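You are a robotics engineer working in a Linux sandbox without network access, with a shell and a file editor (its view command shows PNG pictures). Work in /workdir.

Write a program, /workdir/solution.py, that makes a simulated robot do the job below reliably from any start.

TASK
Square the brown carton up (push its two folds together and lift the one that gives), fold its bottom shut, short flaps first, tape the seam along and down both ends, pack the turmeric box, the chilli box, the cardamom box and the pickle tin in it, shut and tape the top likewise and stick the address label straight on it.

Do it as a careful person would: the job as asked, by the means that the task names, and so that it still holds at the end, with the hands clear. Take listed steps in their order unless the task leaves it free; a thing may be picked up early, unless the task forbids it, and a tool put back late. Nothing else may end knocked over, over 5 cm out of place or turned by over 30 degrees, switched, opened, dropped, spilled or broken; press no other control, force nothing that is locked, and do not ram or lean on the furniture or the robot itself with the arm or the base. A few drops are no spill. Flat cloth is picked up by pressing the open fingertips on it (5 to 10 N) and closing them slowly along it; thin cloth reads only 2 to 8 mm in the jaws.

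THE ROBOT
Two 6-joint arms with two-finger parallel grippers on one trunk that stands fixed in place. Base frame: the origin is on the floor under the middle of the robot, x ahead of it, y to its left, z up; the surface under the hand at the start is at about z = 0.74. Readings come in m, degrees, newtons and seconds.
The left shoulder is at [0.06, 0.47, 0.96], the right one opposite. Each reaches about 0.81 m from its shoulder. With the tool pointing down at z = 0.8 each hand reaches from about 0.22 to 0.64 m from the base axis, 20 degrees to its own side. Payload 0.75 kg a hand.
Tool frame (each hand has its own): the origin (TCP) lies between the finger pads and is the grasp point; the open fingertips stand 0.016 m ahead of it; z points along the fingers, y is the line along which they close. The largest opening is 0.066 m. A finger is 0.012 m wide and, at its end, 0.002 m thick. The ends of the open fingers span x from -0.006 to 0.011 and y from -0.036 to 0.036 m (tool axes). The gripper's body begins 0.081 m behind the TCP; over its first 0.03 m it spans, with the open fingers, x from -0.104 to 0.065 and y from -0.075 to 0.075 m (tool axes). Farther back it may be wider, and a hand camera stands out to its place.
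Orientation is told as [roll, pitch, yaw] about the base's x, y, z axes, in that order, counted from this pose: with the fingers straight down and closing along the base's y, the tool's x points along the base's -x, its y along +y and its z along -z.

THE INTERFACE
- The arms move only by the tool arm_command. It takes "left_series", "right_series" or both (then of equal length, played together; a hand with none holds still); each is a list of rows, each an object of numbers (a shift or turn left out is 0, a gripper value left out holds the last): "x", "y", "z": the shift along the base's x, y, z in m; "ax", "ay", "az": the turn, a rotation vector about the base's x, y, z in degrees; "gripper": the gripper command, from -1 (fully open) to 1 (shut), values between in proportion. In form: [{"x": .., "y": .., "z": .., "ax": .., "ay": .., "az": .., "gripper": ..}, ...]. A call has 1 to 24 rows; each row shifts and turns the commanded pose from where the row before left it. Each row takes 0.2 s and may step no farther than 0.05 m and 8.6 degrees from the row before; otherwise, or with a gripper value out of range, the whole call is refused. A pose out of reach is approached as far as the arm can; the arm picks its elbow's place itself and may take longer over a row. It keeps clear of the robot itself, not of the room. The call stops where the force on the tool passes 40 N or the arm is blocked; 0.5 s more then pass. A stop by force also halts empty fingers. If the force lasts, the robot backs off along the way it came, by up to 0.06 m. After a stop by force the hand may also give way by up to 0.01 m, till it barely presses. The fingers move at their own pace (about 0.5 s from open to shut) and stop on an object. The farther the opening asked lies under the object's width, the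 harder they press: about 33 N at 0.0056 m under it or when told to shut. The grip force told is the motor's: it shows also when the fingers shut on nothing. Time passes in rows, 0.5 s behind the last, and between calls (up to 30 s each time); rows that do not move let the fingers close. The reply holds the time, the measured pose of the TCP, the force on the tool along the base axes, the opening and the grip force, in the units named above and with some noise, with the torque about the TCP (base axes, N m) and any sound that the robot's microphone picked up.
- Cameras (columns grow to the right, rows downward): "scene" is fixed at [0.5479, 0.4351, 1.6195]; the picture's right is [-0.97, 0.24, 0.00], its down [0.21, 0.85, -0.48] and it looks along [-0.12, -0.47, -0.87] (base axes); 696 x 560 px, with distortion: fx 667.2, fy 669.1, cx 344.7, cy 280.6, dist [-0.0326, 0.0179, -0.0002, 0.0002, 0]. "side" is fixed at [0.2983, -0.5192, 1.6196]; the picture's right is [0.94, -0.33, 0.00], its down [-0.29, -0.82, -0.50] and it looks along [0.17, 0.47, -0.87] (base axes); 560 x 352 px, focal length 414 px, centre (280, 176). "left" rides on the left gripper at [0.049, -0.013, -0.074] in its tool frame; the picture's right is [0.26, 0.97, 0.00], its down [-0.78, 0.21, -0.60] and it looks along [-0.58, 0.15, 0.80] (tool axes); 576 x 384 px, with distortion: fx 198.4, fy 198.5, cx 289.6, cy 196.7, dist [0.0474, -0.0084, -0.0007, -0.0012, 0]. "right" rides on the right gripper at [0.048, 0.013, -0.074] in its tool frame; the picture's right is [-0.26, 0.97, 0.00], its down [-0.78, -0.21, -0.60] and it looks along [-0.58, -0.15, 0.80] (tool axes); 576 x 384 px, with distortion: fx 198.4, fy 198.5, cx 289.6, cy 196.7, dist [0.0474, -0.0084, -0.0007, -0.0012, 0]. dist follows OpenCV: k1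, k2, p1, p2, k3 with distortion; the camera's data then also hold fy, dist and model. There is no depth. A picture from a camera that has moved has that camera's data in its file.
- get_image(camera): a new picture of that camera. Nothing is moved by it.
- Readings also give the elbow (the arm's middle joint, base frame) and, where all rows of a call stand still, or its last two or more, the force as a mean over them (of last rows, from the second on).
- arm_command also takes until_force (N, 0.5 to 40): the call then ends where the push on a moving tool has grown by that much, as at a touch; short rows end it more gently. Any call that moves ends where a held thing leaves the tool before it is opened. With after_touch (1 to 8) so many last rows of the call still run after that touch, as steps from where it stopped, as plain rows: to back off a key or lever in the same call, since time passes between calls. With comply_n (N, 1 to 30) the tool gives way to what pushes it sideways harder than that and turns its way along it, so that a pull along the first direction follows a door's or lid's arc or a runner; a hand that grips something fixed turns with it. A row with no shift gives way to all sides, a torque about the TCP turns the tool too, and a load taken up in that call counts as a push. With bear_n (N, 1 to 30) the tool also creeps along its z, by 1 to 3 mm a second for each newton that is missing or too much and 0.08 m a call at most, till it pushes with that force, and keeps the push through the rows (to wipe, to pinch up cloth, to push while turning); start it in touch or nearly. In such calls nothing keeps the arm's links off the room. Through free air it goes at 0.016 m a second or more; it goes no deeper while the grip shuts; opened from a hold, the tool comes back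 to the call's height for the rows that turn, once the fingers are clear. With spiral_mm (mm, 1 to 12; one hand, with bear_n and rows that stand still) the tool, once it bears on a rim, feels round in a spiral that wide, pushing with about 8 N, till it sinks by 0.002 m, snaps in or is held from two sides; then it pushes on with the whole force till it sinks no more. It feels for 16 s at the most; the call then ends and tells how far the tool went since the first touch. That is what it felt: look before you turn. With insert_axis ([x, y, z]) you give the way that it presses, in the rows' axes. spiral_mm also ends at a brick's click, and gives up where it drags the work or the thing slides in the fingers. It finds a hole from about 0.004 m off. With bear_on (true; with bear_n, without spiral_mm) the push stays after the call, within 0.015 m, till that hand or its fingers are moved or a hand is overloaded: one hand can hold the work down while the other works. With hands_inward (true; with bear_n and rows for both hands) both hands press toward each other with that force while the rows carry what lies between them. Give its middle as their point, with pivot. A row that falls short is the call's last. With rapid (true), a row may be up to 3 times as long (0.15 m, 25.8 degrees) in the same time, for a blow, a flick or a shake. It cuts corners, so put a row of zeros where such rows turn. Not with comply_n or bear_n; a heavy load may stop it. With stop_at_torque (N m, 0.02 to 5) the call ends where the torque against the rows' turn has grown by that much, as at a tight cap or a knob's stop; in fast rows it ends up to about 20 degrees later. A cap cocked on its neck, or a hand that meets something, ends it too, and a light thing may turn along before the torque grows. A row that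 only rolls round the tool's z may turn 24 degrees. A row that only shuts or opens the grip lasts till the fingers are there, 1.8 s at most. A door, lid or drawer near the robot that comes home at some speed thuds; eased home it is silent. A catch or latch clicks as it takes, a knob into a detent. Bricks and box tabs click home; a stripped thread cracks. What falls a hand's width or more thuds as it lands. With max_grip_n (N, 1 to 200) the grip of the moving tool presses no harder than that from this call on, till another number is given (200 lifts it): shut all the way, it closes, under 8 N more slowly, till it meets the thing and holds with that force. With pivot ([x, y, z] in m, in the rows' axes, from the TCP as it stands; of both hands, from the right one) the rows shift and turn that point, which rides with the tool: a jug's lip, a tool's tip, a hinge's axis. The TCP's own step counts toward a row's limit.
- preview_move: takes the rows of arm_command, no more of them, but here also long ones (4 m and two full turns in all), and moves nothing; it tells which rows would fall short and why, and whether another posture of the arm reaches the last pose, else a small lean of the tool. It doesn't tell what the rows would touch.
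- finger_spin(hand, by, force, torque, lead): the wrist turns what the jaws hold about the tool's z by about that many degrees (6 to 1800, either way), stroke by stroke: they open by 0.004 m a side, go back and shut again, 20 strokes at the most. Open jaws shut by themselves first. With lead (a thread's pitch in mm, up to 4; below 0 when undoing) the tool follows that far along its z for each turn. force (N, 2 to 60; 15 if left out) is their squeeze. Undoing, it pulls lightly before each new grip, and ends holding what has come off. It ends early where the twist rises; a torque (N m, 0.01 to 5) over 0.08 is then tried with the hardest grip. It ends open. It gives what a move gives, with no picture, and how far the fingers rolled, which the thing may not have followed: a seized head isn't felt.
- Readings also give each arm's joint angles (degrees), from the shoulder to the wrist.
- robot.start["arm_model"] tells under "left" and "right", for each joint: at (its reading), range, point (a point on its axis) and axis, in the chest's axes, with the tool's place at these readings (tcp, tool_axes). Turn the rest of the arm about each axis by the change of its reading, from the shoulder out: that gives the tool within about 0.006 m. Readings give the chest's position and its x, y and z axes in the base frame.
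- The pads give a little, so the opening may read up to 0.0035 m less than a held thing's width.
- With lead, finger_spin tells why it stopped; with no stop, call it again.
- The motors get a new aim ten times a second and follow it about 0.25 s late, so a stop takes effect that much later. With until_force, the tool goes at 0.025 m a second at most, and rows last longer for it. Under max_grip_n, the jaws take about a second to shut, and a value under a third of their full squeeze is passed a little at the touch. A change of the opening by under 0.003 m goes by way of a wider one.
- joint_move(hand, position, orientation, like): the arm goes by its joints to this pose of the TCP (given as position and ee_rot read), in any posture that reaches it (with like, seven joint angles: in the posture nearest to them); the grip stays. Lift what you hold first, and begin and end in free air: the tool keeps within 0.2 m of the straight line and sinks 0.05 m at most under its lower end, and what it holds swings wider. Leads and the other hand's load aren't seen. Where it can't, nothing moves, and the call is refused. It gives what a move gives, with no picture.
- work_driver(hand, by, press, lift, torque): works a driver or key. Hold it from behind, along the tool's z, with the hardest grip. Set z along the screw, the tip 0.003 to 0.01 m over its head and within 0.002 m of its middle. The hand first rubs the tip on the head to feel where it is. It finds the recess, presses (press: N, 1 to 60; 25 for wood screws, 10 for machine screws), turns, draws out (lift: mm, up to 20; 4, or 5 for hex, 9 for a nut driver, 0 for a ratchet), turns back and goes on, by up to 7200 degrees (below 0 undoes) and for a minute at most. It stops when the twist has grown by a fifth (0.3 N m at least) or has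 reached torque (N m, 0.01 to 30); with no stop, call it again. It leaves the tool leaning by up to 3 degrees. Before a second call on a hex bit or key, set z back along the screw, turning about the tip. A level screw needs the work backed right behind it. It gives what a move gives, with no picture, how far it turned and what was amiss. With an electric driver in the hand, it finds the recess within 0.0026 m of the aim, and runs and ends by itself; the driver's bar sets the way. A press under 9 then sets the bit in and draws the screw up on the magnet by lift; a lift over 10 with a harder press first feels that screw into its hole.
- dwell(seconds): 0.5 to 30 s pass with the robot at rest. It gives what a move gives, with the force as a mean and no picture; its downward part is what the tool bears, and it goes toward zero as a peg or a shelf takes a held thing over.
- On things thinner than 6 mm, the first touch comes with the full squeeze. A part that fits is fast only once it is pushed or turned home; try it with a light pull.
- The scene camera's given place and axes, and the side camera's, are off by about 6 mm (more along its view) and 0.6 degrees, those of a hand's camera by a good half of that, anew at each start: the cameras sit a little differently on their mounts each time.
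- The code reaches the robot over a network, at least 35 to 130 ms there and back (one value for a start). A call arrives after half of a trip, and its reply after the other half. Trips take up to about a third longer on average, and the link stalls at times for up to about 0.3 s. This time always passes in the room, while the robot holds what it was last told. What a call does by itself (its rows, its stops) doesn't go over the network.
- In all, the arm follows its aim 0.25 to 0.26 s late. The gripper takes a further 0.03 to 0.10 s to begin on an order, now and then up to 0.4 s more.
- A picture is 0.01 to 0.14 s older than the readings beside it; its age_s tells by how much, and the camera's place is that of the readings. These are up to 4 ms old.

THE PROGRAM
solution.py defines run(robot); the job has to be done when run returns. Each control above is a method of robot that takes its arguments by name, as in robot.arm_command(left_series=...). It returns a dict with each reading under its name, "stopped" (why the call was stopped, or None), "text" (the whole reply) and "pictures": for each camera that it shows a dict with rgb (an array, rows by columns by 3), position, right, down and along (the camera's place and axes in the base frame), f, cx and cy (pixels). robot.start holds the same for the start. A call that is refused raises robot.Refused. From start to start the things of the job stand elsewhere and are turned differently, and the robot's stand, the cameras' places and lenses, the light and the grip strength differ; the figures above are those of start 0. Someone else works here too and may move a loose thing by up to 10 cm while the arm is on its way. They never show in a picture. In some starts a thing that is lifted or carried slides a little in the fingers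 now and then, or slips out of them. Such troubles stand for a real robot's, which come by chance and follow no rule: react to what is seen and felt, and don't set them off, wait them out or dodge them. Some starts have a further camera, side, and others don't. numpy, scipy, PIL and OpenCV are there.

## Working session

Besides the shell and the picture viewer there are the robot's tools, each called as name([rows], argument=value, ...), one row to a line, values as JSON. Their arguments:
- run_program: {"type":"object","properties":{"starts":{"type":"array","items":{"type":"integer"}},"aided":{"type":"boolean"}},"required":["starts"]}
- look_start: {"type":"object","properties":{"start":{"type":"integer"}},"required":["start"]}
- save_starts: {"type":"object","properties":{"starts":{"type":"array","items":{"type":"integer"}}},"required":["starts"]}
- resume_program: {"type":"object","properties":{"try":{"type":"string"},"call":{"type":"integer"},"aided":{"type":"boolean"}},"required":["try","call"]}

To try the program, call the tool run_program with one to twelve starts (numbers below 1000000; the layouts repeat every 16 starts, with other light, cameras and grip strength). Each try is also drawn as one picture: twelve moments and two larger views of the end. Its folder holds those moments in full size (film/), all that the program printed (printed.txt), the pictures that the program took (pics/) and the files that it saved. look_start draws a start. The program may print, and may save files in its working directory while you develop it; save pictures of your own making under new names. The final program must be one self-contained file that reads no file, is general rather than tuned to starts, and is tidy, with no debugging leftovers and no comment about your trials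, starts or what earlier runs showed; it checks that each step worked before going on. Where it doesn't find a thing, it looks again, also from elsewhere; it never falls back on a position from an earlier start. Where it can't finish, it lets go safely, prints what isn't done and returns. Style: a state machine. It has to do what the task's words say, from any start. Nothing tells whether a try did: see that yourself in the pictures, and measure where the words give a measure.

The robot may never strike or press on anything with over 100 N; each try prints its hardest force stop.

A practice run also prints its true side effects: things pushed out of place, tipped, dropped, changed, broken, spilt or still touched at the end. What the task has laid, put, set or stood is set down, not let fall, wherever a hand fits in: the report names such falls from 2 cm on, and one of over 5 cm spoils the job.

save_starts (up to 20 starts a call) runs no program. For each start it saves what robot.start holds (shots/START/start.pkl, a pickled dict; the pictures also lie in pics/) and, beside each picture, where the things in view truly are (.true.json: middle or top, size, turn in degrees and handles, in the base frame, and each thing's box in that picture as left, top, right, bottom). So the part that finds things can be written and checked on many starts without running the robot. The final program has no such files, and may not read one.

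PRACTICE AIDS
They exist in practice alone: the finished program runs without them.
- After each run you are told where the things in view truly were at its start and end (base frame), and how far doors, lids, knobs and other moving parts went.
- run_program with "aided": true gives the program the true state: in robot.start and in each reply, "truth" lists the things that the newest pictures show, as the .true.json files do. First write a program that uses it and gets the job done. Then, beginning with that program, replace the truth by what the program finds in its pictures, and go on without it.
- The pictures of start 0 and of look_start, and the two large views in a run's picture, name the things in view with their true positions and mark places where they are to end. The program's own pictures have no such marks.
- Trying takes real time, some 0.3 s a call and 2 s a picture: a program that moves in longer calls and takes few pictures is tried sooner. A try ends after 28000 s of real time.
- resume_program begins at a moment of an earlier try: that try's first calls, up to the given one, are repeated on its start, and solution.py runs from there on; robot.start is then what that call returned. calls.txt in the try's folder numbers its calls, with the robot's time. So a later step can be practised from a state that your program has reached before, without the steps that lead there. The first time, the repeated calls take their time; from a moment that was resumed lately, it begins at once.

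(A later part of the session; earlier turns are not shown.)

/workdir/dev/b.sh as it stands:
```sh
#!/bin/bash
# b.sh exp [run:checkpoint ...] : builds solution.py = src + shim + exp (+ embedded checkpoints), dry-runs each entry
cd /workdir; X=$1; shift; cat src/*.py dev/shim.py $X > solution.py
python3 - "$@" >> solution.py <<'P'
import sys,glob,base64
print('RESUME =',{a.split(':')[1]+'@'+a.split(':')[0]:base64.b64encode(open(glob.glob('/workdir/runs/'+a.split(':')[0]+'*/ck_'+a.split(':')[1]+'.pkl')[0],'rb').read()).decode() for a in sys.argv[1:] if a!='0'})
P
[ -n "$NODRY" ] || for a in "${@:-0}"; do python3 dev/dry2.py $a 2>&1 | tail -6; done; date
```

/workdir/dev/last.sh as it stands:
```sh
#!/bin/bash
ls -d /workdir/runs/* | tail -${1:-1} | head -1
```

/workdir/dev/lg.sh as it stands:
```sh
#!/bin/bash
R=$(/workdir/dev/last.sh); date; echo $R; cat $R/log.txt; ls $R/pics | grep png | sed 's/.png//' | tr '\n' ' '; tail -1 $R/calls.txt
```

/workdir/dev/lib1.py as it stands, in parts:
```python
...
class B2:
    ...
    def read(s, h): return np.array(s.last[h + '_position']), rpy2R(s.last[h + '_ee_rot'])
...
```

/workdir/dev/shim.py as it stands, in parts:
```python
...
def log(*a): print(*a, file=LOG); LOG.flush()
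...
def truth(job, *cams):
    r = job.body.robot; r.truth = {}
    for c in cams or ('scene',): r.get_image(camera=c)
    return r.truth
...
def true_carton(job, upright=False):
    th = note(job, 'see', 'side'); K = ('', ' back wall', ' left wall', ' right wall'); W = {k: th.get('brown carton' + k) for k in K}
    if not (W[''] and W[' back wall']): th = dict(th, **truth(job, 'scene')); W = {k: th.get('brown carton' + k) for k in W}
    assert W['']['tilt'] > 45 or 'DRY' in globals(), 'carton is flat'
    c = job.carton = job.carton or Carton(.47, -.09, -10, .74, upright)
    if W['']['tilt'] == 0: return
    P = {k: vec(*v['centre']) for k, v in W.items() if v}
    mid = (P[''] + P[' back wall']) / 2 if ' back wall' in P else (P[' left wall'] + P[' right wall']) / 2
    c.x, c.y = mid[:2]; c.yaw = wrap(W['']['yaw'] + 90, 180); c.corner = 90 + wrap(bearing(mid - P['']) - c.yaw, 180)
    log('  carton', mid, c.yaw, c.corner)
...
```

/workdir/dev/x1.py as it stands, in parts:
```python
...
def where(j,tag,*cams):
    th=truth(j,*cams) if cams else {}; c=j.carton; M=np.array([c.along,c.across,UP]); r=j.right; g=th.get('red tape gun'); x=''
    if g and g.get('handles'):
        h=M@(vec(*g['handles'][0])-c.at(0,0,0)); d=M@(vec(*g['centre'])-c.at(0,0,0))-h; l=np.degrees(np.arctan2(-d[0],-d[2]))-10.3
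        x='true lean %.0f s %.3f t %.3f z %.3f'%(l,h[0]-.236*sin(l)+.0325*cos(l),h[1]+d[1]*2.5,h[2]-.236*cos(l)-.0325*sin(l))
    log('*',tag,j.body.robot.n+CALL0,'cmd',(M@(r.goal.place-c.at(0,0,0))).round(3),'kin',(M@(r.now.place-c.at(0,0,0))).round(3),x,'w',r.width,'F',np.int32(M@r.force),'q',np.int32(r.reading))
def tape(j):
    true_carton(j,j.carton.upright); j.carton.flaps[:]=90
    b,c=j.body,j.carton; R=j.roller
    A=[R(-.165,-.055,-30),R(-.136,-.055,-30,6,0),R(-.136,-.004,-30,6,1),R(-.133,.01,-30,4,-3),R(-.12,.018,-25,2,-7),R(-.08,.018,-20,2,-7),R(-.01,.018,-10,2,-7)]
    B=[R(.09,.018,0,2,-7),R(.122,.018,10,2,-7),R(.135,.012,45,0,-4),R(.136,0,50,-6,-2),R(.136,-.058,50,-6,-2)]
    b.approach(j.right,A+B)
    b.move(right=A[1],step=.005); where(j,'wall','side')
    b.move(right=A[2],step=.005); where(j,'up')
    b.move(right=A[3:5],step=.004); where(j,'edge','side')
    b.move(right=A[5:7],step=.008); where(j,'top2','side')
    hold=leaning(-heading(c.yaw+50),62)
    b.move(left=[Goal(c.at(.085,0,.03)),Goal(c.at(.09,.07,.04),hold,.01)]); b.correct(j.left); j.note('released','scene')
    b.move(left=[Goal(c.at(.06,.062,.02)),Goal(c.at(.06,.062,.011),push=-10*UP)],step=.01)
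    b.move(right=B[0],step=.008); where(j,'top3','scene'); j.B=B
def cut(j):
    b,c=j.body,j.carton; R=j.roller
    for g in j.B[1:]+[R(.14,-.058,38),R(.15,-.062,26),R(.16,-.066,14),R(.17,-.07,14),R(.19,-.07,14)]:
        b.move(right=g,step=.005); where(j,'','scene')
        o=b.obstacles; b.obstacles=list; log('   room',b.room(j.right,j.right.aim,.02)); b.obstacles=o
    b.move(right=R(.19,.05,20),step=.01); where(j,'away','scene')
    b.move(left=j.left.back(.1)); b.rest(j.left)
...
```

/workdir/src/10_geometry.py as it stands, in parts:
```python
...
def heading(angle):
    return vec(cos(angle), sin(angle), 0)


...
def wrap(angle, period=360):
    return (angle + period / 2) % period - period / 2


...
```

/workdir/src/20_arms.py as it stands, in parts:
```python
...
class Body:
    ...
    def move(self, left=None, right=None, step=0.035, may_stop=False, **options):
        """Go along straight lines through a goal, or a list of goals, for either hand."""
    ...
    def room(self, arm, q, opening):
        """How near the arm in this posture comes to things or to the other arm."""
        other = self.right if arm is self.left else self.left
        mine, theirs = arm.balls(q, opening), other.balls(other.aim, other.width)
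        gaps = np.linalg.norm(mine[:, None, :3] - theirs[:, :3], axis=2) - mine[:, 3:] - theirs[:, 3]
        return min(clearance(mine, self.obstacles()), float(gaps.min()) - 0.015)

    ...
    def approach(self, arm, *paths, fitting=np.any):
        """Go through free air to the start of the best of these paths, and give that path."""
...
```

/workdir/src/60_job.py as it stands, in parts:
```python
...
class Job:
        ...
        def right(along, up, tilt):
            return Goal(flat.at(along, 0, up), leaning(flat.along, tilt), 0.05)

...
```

```bash
cd /workdir && dev/lg.sh | cut -c1-190
```

```text
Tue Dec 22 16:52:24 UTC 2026
/workdir/runs/043_start0
* short call 47 t 90.1  lbf=76 lw=88 rbf=80 | carton [0.344, -0.245, 0.876] y-62.0 t90
   l [ 0.384 -0.141  0.944] e [-3 -3  7] [-1  0  0] F [-5  6  6] q [ 60  38  84   1 -16   2] w 0.0599
   r [ 0.451 -0.262  0.938] e [  5 -12   1] [-1  0 -2] F [ 3 -4  6] q [   8   28   84   42   91 -115] w 0.0601
* see call 50 t 97.2  lbf=94 lw=88 rbf=51 | carton [0.342, -0.241, 0.876] y-61.0 t90
   l [ 0.41  -0.097  0.93 ] e [-1  3 -3] [0 0 0] F [ 2  0 11] q [ 55  36  91  -9 -20  11] w 0.0348
   r [ 0.467 -0.293  1.01 ] e [-1 -2 -3] [0 1 0] F [-12  -1  -1] q [   5   27   70   41  105 -109] w 0.0601
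  carton [ 0.4195 -0.201   0.876 ] 29.0 88.29957221133282
* pinch call 54 t 106.2 
   l [ 0.411 -0.098  0.931] e [-1  2 -2] [0 0 0] F [ 0 -2 11] q [ 55  36  91  -9 -20  11] w 0.0348
   r [ 0.49  -0.301  0.891] e [-1 -2 -2] [ 0  0 -1] F [3 0 6] q [21 16 99  0 51 -5] w 0.0067
== checkpoint short call 57 t 110.0
* see call 58 t 110.0  lbf=94 lw=89 rbf=92 | carton [0.341, -0.242, 0.876] y-62.0 t90
   l [ 0.411 -0.098  0.931] e [-1  2 -2] [0 0 0] F [ 0  0 12] q [ 55  36  91  -9 -20  11] w 0.0348
   r [ 0.49  -0.331  1.011] e [-2  2 -2] [0 0 0] F [-1  0 -5] q [17  8 86  0 72 -9] w 0.0654
  carton [ 0.418 -0.202  0.876] 28.0 89.45099777093222
* fold right call 65 t 123.9  fbf=70 lbf=94 lw=90 rbf=92 | carton [0.339, -0.243, 0.876] y-63.0 t90
   l [ 0.409 -0.098  0.93 ] e [-2  2 -3] [0 0 0] F [ 0  0 11] q [ 55  36  91  -9 -20  11] w 0.0348
   r [ 0.435 -0.295  0.946] e [ 2 -2  0] [ 1  0 -1] F [-8 -1  6] q [  0  43  86  66 115 -59] w 0.0024
* see call 67 t 125.9  fbf=70 lbf=88 lw=90 rbf=92 | carton [0.339, -0.243, 0.876] y-63.0 t90
   l [ 0.377 -0.043  0.984] e [-1 -1  1] [0 0 0] F [ 4 -7 -2] q [ 54  20 106 -10 -20  12] w 0.0348
   r [ 0.435 -0.295  0.946] e [ 2 -2  0] [ 1  0 -1] F [-8  0  6] q [  0  43  86  66 115 -59] w 0.0024
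  carton [ 0.416 -0.203  0.876] 27.0 90.45099777093222
  jm [ 54  14   0 102 -20 -11  22] [ 54  16   0 103 -20 -11  22] 0.9
* fold left call 76 t 136.6  bbf=70 fbf=71 lbf=88 lw=90 rbf=92 | carton [0.338, -0.243, 0.876] y-63.0 t90
   l [ 0.407 -0.104  0.947] e [4 6 1] [ 1  1 -1] F [ 2 -1  4] q [ 55  40  92  -9 -38 -60] w 0.0024
   r [ 0.435 -0.295  0.945] e [ 2 -2  0] [1 0 0] F [-1  0  6] q [  0  43  86  66 115 -59] w 0.0024
* creased call 80 t 140.7  bbf=34 fbf=71 lbf=88 lw=89 rbf=92 | carton [0.336, -0.243, 0.876] y-62.0 t90
   l [ 0.392 -0.045  0.979] e [-3  2  3] [ 0  0 -1] F [ 4 -6 -4] q [ 52  28 107 -12 -43 -24] w 0.0256
   r [ 0.433 -0.294  0.945] e [ 1 -1 -1] [1 0 0] F [-1 -2  6] q [  0  43  86  66 115 -59] w 0.0021
  jm [ 34   0   0 104  -6   9 -13] [ 34   2   0 104  -6  10 -14] 1.3
* straddle call 87 t 154.7  bbf=57 fbf=71 lbf=88 lw=89 rbf=92 | carton [0.337, -0.243, 0.876] y-62.0 t90
   l [ 0.392 -0.124  0.958] e [11  7 11] [-1 -1  1] F [ 3 -2  8] q [59 40 57  3 42  0] w 0.0662
   r [ 0.433 -0.293  0.944] e [ 1  0 -2] [1 0 0] F [-2  0  4] q [  0  43  86  66 115 -59] w 0.0025
* held call 91 t 158.7  bbf=84 fbf=86 lbf=89 lw=89 rbf=92 | carton [0.335, -0.243, 0.876] y-62.0 t90
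   l [ 0.388 -0.131  0.938] e [ 8  1 27] [-3 -2  1] F [ 2 -2 13] q [59 40 60  3 36  0] w 0.0657
   r [ 0.451 -0.332  0.941] e [-2  1 -5] [0 0 0] F [-10   0   1] q [ -4  47  79  64 119 -56] w 0.0126
== checkpoint held call 92 t 159.6
* gun call 99 t 176.0  bbf=89 fbf=90 lbf=89 lw=89 rbf=92 | carton [0.335, -0.243, 0.876] y-62.0 t90 | pe gun [0.426, -0.5, 0.918] y26.0 t47
   l [ 0.385 -0.131  0.935] e [ 5  0 24] [-3 -2  0] F [ 2 -1 11] q [59 40 60  3 36  0] w 0.0654
   r [ 0.408 -0.528  0.959] e [ 3  1 -5] [0 1 0] F [ 0  0 -9] q [  2  30  78 -25 118 156] w 0.0216
  roller [ 0.188   0.0325 -0.007 ] [ 0.1915  0.0339 -0.0061]
  jm [  2 -13   0 112 -73 -10  75] [  3 -12   0 113 -73 -10  75] 1.3
== checkpoint gun call 104 t 184.7
* see call 105 t 184.7  bbf=89 fbf=90 lbf=89 lw=89 rbf=92 | carton [0.335, -0.243, 0.876] y-62.0 t90 | pe gun [0.513, -0.39, 1.156] y163.0 t88
   l [ 0.385 -0.131  0.934] e [ 5  1 23] [-3 -2  0] F [ 2  0 12] q [59 40 61  3 36  0] w 0.0654
   r [ 0.486 -0.341  1.018] e [-4  0 -8] [0 1 0] F [ 2  1 -7] q [  1 -14 115 -73 -27  73] w 0.0216
  carton [ 0.412 -0.203  0.876] 28.0 89.45099777093222
* wall 109 cmd [-0.136 -0.    -0.055] kin [-0.124  0.003 -0.042] true lean -26 s -0.136 t 0.003 z -0.058 w 0.0228 F [-10   6  -9] q [ -8   9 130 -45 -61  60]
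  sound heard 110 rip, rip
* up 110 cmd [-0.136 -0.    -0.004] kin [-0.12   0.003  0.007]  w 0.0231 F [ -4   0 -12] q [ -8   2 128 -50 -54  68]
* edge 112 cmd [-0.12   0.     0.018] kin [-0.124 -0.005  0.005] true lean -17 s -0.136 t -0.006 z -0.008 w 0.0227 F [-7  7 -5] q [ -4  -4 129 -50 -46  61]
* top2 114 cmd [-0.01  -0.     0.018] kin [-0.05  -0.007  0.   ] true lean 21 s -0.135 t -0.012 z -0.008 w 0.0297 F [-12   6  -7] q [ 24 -15 136  -7 -29  11]
* released call 117 t 201.9  bbf=69 btf=2 fbf=52 lbf=88 lw=88 rbf=91 | carton [0.332, -0.094, 0.876] y-76.0 t90 | pe gun [0.441, -0.276, 1.051] y117.0 t90
   l [ 0.432 -0.092  0.965] e [ 1 -1  2] [0 0 0] F [-10   8   2] q [ 40  48  50  65  62 -82] w 0.0105
   r [ 0.409 -0.219  0.929] e [ -7  -8 -12] [-3  1  2] F [ 2  1 -7] q [ 28 -16 136  -7 -29  14] w 0.0217
* top3 120 cmd [0.09  0.    0.018] kin [ 0.059 -0.003 -0.   ] true lean 24 s -0.012 t -0.029 z -0.008 w 0.0273 F [-12  -8  -6] q [ 55 -10 130  40 -38 -37]
== checkpoint top call 121 t 208.4
*  123 cmd [0.122 0.    0.018] kin [0.087 0.001 0.005] true lean 39 s -0.001 t -0.036 z 0.018 w 0.0294 F [-16 -10  -2] q [ 65  -4 123  52 -44 -57]
   room 0.012395702364883038
  sound heard 124 snap
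*  125 cmd [ 0.135 -0.     0.012] kin [ 0.129 -0.001  0.005] true lean 43 s 0.129 t -0.070 z -0.014 w 0.0225 F [-8 -4 -4] q [ 81  12 107  61 -52 -93]
   room 0.021675873694216266
*  127 cmd [ 0.136 -0.     0.   ] kin [0.091 0.007 0.009] true lean 52 s 0.087 t -0.065 z -0.012 w 0.0225 F [-6 -5 -3] q [  79   16  106   61  -55 -101]
   room 0.021718607668900727
*  129 cmd [ 0.136 -0.    -0.058] kin [ 0.091  0.008 -0.045] true lean 53 s 0.085 t -0.070 z -0.065 w 0.0221 F [2 0 1] q [ 79  23 109  55 -60 -92]
   room 0.011708450385339325
*  131 cmd [ 0.14  -0.    -0.058] kin [ 0.128  0.003 -0.05 ] true lean 38 s 0.129 t -0.073 z -0.071 w 0.0221 F [ 7  6 -8] q [ 80  17 113  53 -58 -77]
   room 0.008555750739492662
*  133 cmd [ 0.15  -0.    -0.062] kin [ 0.138  0.002 -0.057] true lean 26 s 0.144 t -0.072 z -0.076 w 0.0221 F [ 8  6 -7] q [ 77  13 117  51 -57 -63]
   room 0.005962469688654871
*  135 cmd [ 0.16  -0.    -0.066] kin [ 0.149  0.002 -0.061] true lean 14 s 0.157 t -0.066 z -0.080 w 0.0221 F [ 7  5 -6] q [ 74  10 121  48 -57 -49]
   room 0.0019165087783072944
*  137 cmd [ 0.17  0.   -0.07] kin [ 0.158  0.001 -0.069] true lean 15 s 0.163 t -0.067 z -0.088 w 0.0221 F [-7 -5 -1] q [ 75  11 120  49 -58 -49]
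   room 0.00527195745950464
*  139 cmd [ 0.19  0.   -0.07] kin [ 0.177  0.001 -0.068] true lean 15 s 0.183 t -0.067 z -0.087 w 0.022 F [-7 -4 -2] q [ 77  13 117  51 -59 -51]
   room 0.010332066297374418
* away 141 cmd [ 0.19 -0.    0.05] kin [0.18  0.003 0.052] true lean 23 s 0.171 t -0.056 z 0.033 w 0.0216 F [  0   0 -10] q [ 79   5 103  66 -49 -82]
== checkpoint cut call 144 t 232.6
  jm [  4 -13   0 110 -73   6  76] [  4 -12   0 112 -72   5  76] 1.3
* free call 157 t 257.7  | carton [0.353, -0.039, 0.876] y-77.0 t90
   l [0.323 0.447 1.166] e [-1  0 11] [1 0 0] F [1 0 0] q [  4 -33 101   0  85   2] w 0.0107
   r [ 0.325 -0.448  1.16 ] e [ 1 -1  5] [0 3 0] F [ 0  0 -5] q [  5 -32 100  -2  86   3] w 0.05
== checkpoint back call 158 t 258.6
* see call 159 t 258.6  | carton [0.353, -0.039, 0.876] y-77.0 t90
   l [0.323 0.447 1.166] e [-1  0 11] [1 0 0] F [1 0 0] q [  4 -33 101   0  85   2] w 0.0107
   r [ 0.323 -0.447  1.162] e [0 0 8] [ 0 -1  0] F [4 0 4] q [  6 -35 103  -3  83   3] w 0.05
065_side 069_side 078_side 087_scene 089_side 099_scene 103_scene 111_scene 115_scene 124_right 131_side 136_side 139_side 141_side 145_scene 148_scene 151_scene 153_scene 155_scene 157_scen
```

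```bash
cd /workdir; python3 - <<'E'
s=open('dev/x1.py').read()
i=s.index("    A=[R("); k=s.index("    b.approach(j.right,A+B)")
s=s[:i]+'''    A=[R(-.165,-.055,-8),R(-.136,-.055,-8,6,0),R(-.136,-.008,-8,6,0),R(-.138,0,-8,0,0),R(-.137,.03,-8),R(-.114,.03,-8),R(-.114,.018,-8,0,-7),R(-.08,.018,-8,2,-7),R(-.01,.018,-8,2,-7)]
    B=[R(.09,.018,0,2,-7),R(.122,.018,5,2,-7),R(.145,.02,15,1,0),R(.148,.005,50),R(.14,-.008,52),R(.136,-.008,52,-6,0),R(.136,-.058,52,-6,-1)]
'''+s[k:]
s=s.replace("b.move(right=A[3:5],step=.004); where(j,'edge','side')","b.move(right=A[3:6],step=.005); where(j,'edge','side'); b.move(right=A[6],step=.004); where(j,'on','side')").replace("A[5:7]","A[7:]")
s=s.replace("        o=b.obstacles; b.obstacles=list; log('   room',b.room(j.right,j.right.aim,.02)); b.obstacles=o\n","")
open('dev/x1.py','w').write(s)
s=open('dev/shim.py').read()
s=s.replace("    mid = (P[''] + P[' back wall']) / 2 if ' back wall' in P else (P[' left wall'] + P[' right wall']) / 2\n","    mid = (P[''] + P[' back wall']) / 2 if ' back wall' in P else P[''] + heading(wrap(W['']['yaw'] + 90, 180)) * (-.087 if c.upright else .087)\n")
s=s.replace("if not (W[''] and W[' back wall']): th","for cam in ('scene', 'left', 'right'):\n      if not (W[''] and W[' back wall']): th").replace("truth(job, 'scene')); W","truth(job, cam)); W")
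open('dev/shim.py','w').write(s)
E
dev/b.sh dev/x1.py 043:gun
```

```text
  File "/workdir/solution.py", line 843, in tape
    b.move(left=[Goal(c.at(.06,.062,.02)),Goal(c.at(.06,.062,.011),push=-10*UP)],step=.01)
    ~~~~~~^^^^^^^^^^^^^^^^^^^^^^^^^^^^^^^^^^^^^^^^^^^^^^^^^^^^^^^^^^^^^^^^^^^^^^^^^^^^^^^^
  File "/workdir/solution.py", line 335, in move
    raise Trouble("a move leads out of reach")
solution.Trouble: a move leads out of reach
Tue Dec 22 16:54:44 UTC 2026
```

resume_program(try="043_start0", call=104, aided=true)

```text
start 0: the program crashed; ended at 269 s after 67 calls; force stops 1, the hardest at 41 N; side effects: none; picture: runs/044_start0/film.png
truly, at the start (base frame, m): brown carton middle [0.446, -0.085, 0.742], turned -90.0 degrees; turmeric box middle [0.313, 0.108, 0.757], turned -90.0 degrees; brown carton inside top [0.401, -0.085, 0.828], turned -90.0 degrees; chilli box middle [0.371, 0.229, 0.757], turned -142.0 degrees; cardamom box middle [0.453, 0.101, 0.755], turned 70.0 degrees; pickle tin middle [0.473, 0.26, 0.761], turned 174.0 degrees; address label middle [0.566, 0.165, 0.815], turned -90.0 degrees; brown carton left bottom flap middle [0.356, -0.05, 0.749], turned to 0.0 degrees (shut 90.0, open 0.0); brown carton front bottom flap middle [0.352, -0.085, 0.742], turned to 0.0 degrees (shut 90.0, open 0.0); brown carton left wall middle [0.446, -0.05, 0.749], turned to 2.0 degrees (shut 90.0, open 0.0); brown carton back bottom flap middle [0.352, -0.255, 0.752], turned to 0.0 degrees (shut 90.0, open 0.0); brown carton back wall middle [0.446, -0.255, 0.752], turned to 178.0 degrees (shut 90.0, open 0.0); brown carton left top flap middle [0.536, -0.05, 0.749], turned to 0.0 degrees (shut 90.0, open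 0.0); brown carton front top flap middle [0.54, -0.085, 0.742], turned to 0.0 degrees (shut 90.0, open 0.0); brown carton back top flap middle [0.54, -0.255, 0.752], turned to 0.0 degrees (shut 90.0, open 0.0); label feeder middle [0.592, 0.165, 0.777], turned -90.0 degrees
truly, at the end (base frame, m): brown carton middle [0.263, -0.089, 0.876], turned -44.0 degrees; turmeric box middle [0.349, 0.232, 0.757], turned -24.0 degrees; brown carton inside top [0.323, -0.026, 0.921], turned -44.0 degrees; chilli box middle [0.366, 0.293, 0.757], turned 175.0 degrees; cardamom box middle [0.445, 0.253, 0.755], turned 73.0 degrees; pickle tin middle [0.48, 0.31, 0.761], turned 160.0 degrees; address label middle [0.566, 0.165, 0.815], turned -90.0 degrees; brown carton back wall middle [0.379, 0.04, 0.876], turned to 87.9 degrees (shut 90.0, open 0.0); brown carton back bottom flap middle [0.349, 0.009, 0.927], turned to 90.1 degrees (shut 90.0, open 0.0); brown carton left wall middle [0.233, 0.061, 0.876], turned to 92.1 degrees (shut 90.0, open 0.0); brown carton left bottom flap middle [0.265, 0.032, 0.923], turned to 89.8 degrees (shut 90.0, open 0.0); brown carton back top flap middle [0.379, 0.041, 0.783], turned to -1.1 degrees (shut 90.0, open 0.0); brown carton left top flap middle [0.233, 0.061, 0.787], turned to -1.3 degrees (shut 90.0, open 0.0); brown carton front bottom flap middle [0.293, -0.058, 0.927], turned to 89.8 degrees (shut 90.0, open 0.0); brown carton right bottom flap middle [0.376, -0.08, 0.922], turned to 91.7 degrees (shut 90.0, open 0.0); label feeder middle [0.592, 0.165, 0.777], turned -90.0 degrees
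truly, parts that move: brown carton left bottom flap turns from 90 (shut) to 0 (open) degrees: 0 at the start, 0 to 94.8 on the way, 89.8 at the end; brown carton front bottom flap turns from 90 (shut) to 0 (open) degrees: 0 at the start, -0.3 to 90.3 on the way, 89.8 at the end; brown carton left wall turns from 90 (shut) to 0 (open) degrees: 2 at the start, 2 to 97.9 on the way, 92.1 at the end; brown carton back bottom flap turns from 90 (shut) to 0 (open) degrees: 0 at the start, 0 to 90.3 on the way, 90.1 at the end; brown carton back wall turns from 90 (shut) to 0 (open) degrees: 178 at the start, 82.1 to 178 on the way, 87.9 at the end; brown carton left top flap turns from 90 (shut) to 0 (open) degrees: 0 at the start, -1.3 to 0 on the way, -1.3 at the end; brown carton front top flap turns from 90 (shut) to 0 (open) degrees: 0 at the start, -0.2 to 1 on the way, -0.2 at the end; brown carton back top flap turns from 90 (shut) to 0 (open) degrees: 0 at the start, -1.1 to 1 on the way, -1.1 at the end
Traceback (most recent call last):
  File "solution.py", line 863, in run
    f(j); j.body.move(right=Goal()); checkpoint(j,n)
    ~^^^
  File "solution.py", line 854, in flip
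    true_carton(j); j.carton.flaps[:]=90; j.turn_over(.44,-.22,-3); j.note('flipped','scene','side')
                                          ~~~~~~~~~~~^^^^^^^^^^^^^
  File "solution.py", line 730, in turn_over
    paths = {arm.name: body.approach(arm, path(arm)) for arm in body.arms}
                       ~~~~~~~~~~~~~^^^^^^^^^^^^^^^^
  File "solution.py", line 430, in approach
    self.swing(arm, q, path[0].opening)
    ~~~~~~~~~~^^^^^^^^^^^^^^^^^^^^^^^^^
  File "solution.py", line 395, in swing
    raise Trouble("the %s arm was stopped on its way" % arm.name)
<run_path>.Trouble: the left arm was stopped on its way
```

```bash
cd /workdir && dev/lg.sh | cut -c1-190
```

```text
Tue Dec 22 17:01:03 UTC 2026
/workdir/runs/044_start0
* see call 105 t 184.7  bbf=89 fbf=90 lbf=89 lw=89 rbf=92 | carton [0.335, -0.243, 0.876] y-62.0 t90 | pe gun [0.505, -0.395, 1.16] y110.0 t90
   l [ 0.385 -0.131  0.934] e [ 5  1 23] [-3 -2  0] F [ 3  0 11] q [59 40 61  3 36  0] w 0.0651
   r [ 0.486 -0.34   1.019] e [-4  1 -8] [0 1 0] F [ 2  0 -5] q [  1 -14 115 -73 -27  73] w 0.0217
  carton [ 0.412 -0.203  0.876] 28.0 89.45099777093222
* wall 109 cmd [-0.136  0.    -0.055] kin [-0.118  0.002 -0.046] true lean -5 s -0.138 t -0.003 z -0.054 w 0.0228 F [-10   5  -8] q [  1   0 136 -38 -53  37]
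  sound heard 110 rip, rip
* up 110 cmd [-0.136  0.    -0.008] kin [-0.116  0.001 -0.004]  w 0.0228 F [ -5   0 -11] q [  2  -7 132 -42 -45  44]
* edge 112 cmd [-0.114  0.     0.03 ] kin [-0.118  0.002  0.033] true lean -5 s -0.123 t -0.002 z 0.028 w 0.0219 F [-2  7 -3] q [  5 -13 130 -42 -35  44]
  sound heard 113 rip
* on 114 cmd [-0.114 -0.     0.018] kin [-0.133 -0.004  0.004] true lean -3 s -0.136 t -0.010 z -0.000 w 0.0219 F [-3  0  0] q [  4 -11 132 -41 -37  39]
* top2 116 cmd [-0.01  -0.     0.018] kin [-0.054 -0.007  0.003] true lean 22 s -0.136 t -0.017 z -0.002 w 0.0297 F [-14   8  -3] q [ 26 -16 136  -3 -29   5]
  sound heard 117 snap
* released call 119 t 204.4  bbf=89 fbf=90 lbf=89 rbf=92 | carton [0.229, -0.049, 0.876] y-64.0 t90 | pe gun [0.429, -0.272, 1.053] y86.0 t94
   l [ 0.433 -0.091  0.962] e [ 1  0 -1] [0 0 0] F [-9  8  0] q [ 40  48  51  65  62 -82] w 0.0102
   r [ 0.406 -0.214  0.928] e [-11  -2 -13] [-2  1  1] F [ 4  3 -5] q [ 30 -16 136  -2 -29   8] w 0.0214
* top3 122 cmd [0.09  0.    0.018] kin [ 0.084 -0.009 -0.002] true lean 3 s 0.084 t -0.006 z -0.013 w 0.0214 F [-7 -6 -4] q [ 57  -9 130  41 -38 -36]
== checkpoint top call 123 t 210.7
  sound heard 124 rip
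*  125 cmd [ 0.122 -0.     0.018] kin [ 0.106 -0.004 -0.001] true lean 14 s 0.085 t -0.005 z -0.012 w 0.0227 F [-11  -7  -4] q [ 65  -5 124  50 -43 -49]
  sound heard 126 rip
*  127 cmd [0.145 0.    0.02 ] kin [0.136 0.005 0.025] true lean 24 s 0.114 t 0.003 z 0.018 w 0.0234 F [-6 -4 -1] q [ 73   0 116  56 -48 -64]
*  129 cmd [ 0.148 -0.     0.005] kin [0.138 0.005 0.014] true lean 58 s 0.117 t 0.003 z 0.019 w 0.0219 F [-7 -5  0] q [  83   18  102   61  -56 -100]
*  131 cmd [ 0.14   0.    -0.008] kin [0.131 0.007 0.012] true lean 61 s 0.110 t 0.004 z 0.018 w 0.0219 F [3 0 6] q [  83   19  104   58  -57 -100]
*  133 cmd [ 0.136 -0.    -0.008] kin [0.09  0.011 0.007] true lean 60 s 0.077 t 0.006 z 0.004 w 0.0214 F [ 9  6 -8] q [  80   18  105   59  -57 -102]
  sound heard 134 snap
*  135 cmd [ 0.136  0.    -0.058] kin [ 0.085  0.014 -0.026] true lean 68 s 0.062 t 0.005 z -0.014 w 0.0226 F [ 0 -1  7] q [ 80  24 108  54 -62 -96]
*  137 cmd [ 0.14  -0.    -0.058] kin [ 0.103  0.012 -0.039] true lean 54 s 0.066 t 0.004 z -0.025 w 0.0241 F [ 1  6 -1] q [ 78  17 113  53 -60 -79]
*  139 cmd [ 0.15  -0.    -0.062] kin [ 0.118  0.014 -0.04 ] true lean 44 s 0.069 t 0.003 z -0.030 w 0.0246 F [0 5 1] q [ 76  13 116  51 -60 -66]
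*  141 cmd [ 0.16   0.    -0.066] kin [ 0.124  0.015 -0.05 ] true lean 33 s 0.070 t 0.004 z -0.051 w 0.0256 F [0 4 1] q [ 72   9 121  49 -59 -51]
*  143 cmd [ 0.17  0.   -0.07] kin [ 0.125  0.018 -0.059] true lean 36 s 0.064 t 0.001 z -0.055 w 0.0262 F [-15  -4   4] q [ 72  11 120  49 -60 -51]
*  145 cmd [ 0.19 -0.   -0.07] kin [ 0.132  0.022 -0.061] true lean 39 s 0.062 t -0.002 z -0.053 w 0.0274 F [-18  -3   3] q [ 73  14 117  52 -61 -54]
  sound heard 146 rip
* away 147 cmd [0.19 0.   0.05] kin [0.184 0.003 0.048] true lean 23 s 0.173 t -0.018 z 0.032 w 0.0218 F [ -1   1 -10] q [ 80   6 103  66 -50 -81]
== checkpoint cut call 150 t 237.5
  sound heard 151 snap
  jm [  4 -13   0 110 -73   6  76] [  3 -12   0 112 -72   5  75] 1.3
* free call 163 t 262.3  | carton [0.232, -0.042, 0.876] y-62.0 t90
   l [0.319 0.448 1.174] e [-5  1 19] [ 1 -1 -1] F [1 0 1] q [  3 -34 100   1  86   0] w 0.0103
   r [ 0.323 -0.449  1.16 ] e [ 0 -2  5] [1 2 0] F [ 0  1 -6] q [  4 -32 101  -2  86   2] w 0.0497
== checkpoint back call 164 t 263.2
* see call 165 t 263.2  | carton [0.232, -0.042, 0.876] y-62.0 t90
   l [0.319 0.448 1.174] e [-5  1 19] [ 1 -1 -1] F [0 0 0] q [  3 -34 100   1  86   0] w 0.0103
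   r [ 0.323 -0.447  1.162] e [0 0 7] [ 0 -1  1] F [3 0 6] q [  5 -34 103  -3  83   2] w 0.0497
  carton [ 0.3088 -0.0012  0.876 ] 28.0 90.0
  jm [ 38   2   0 135   2 -13   2] [ 38   3   0 135   2 -13   2] 1.4
  !! arm_command 67 268.8 stopped in row 6 (left hand): the force on the tool passed its limit at 41 N (the readings are from after the stop); the commanded pose is now the mea | 
134_side 138_side 142_side 144_side 146_side 150_scene 153_scene 156_scene 158_scene 160_scene 162_scene 164_scene 166_scene 168_scene 170_scene 172_scene 174_scene 176_scene 178_scene 195_s
```

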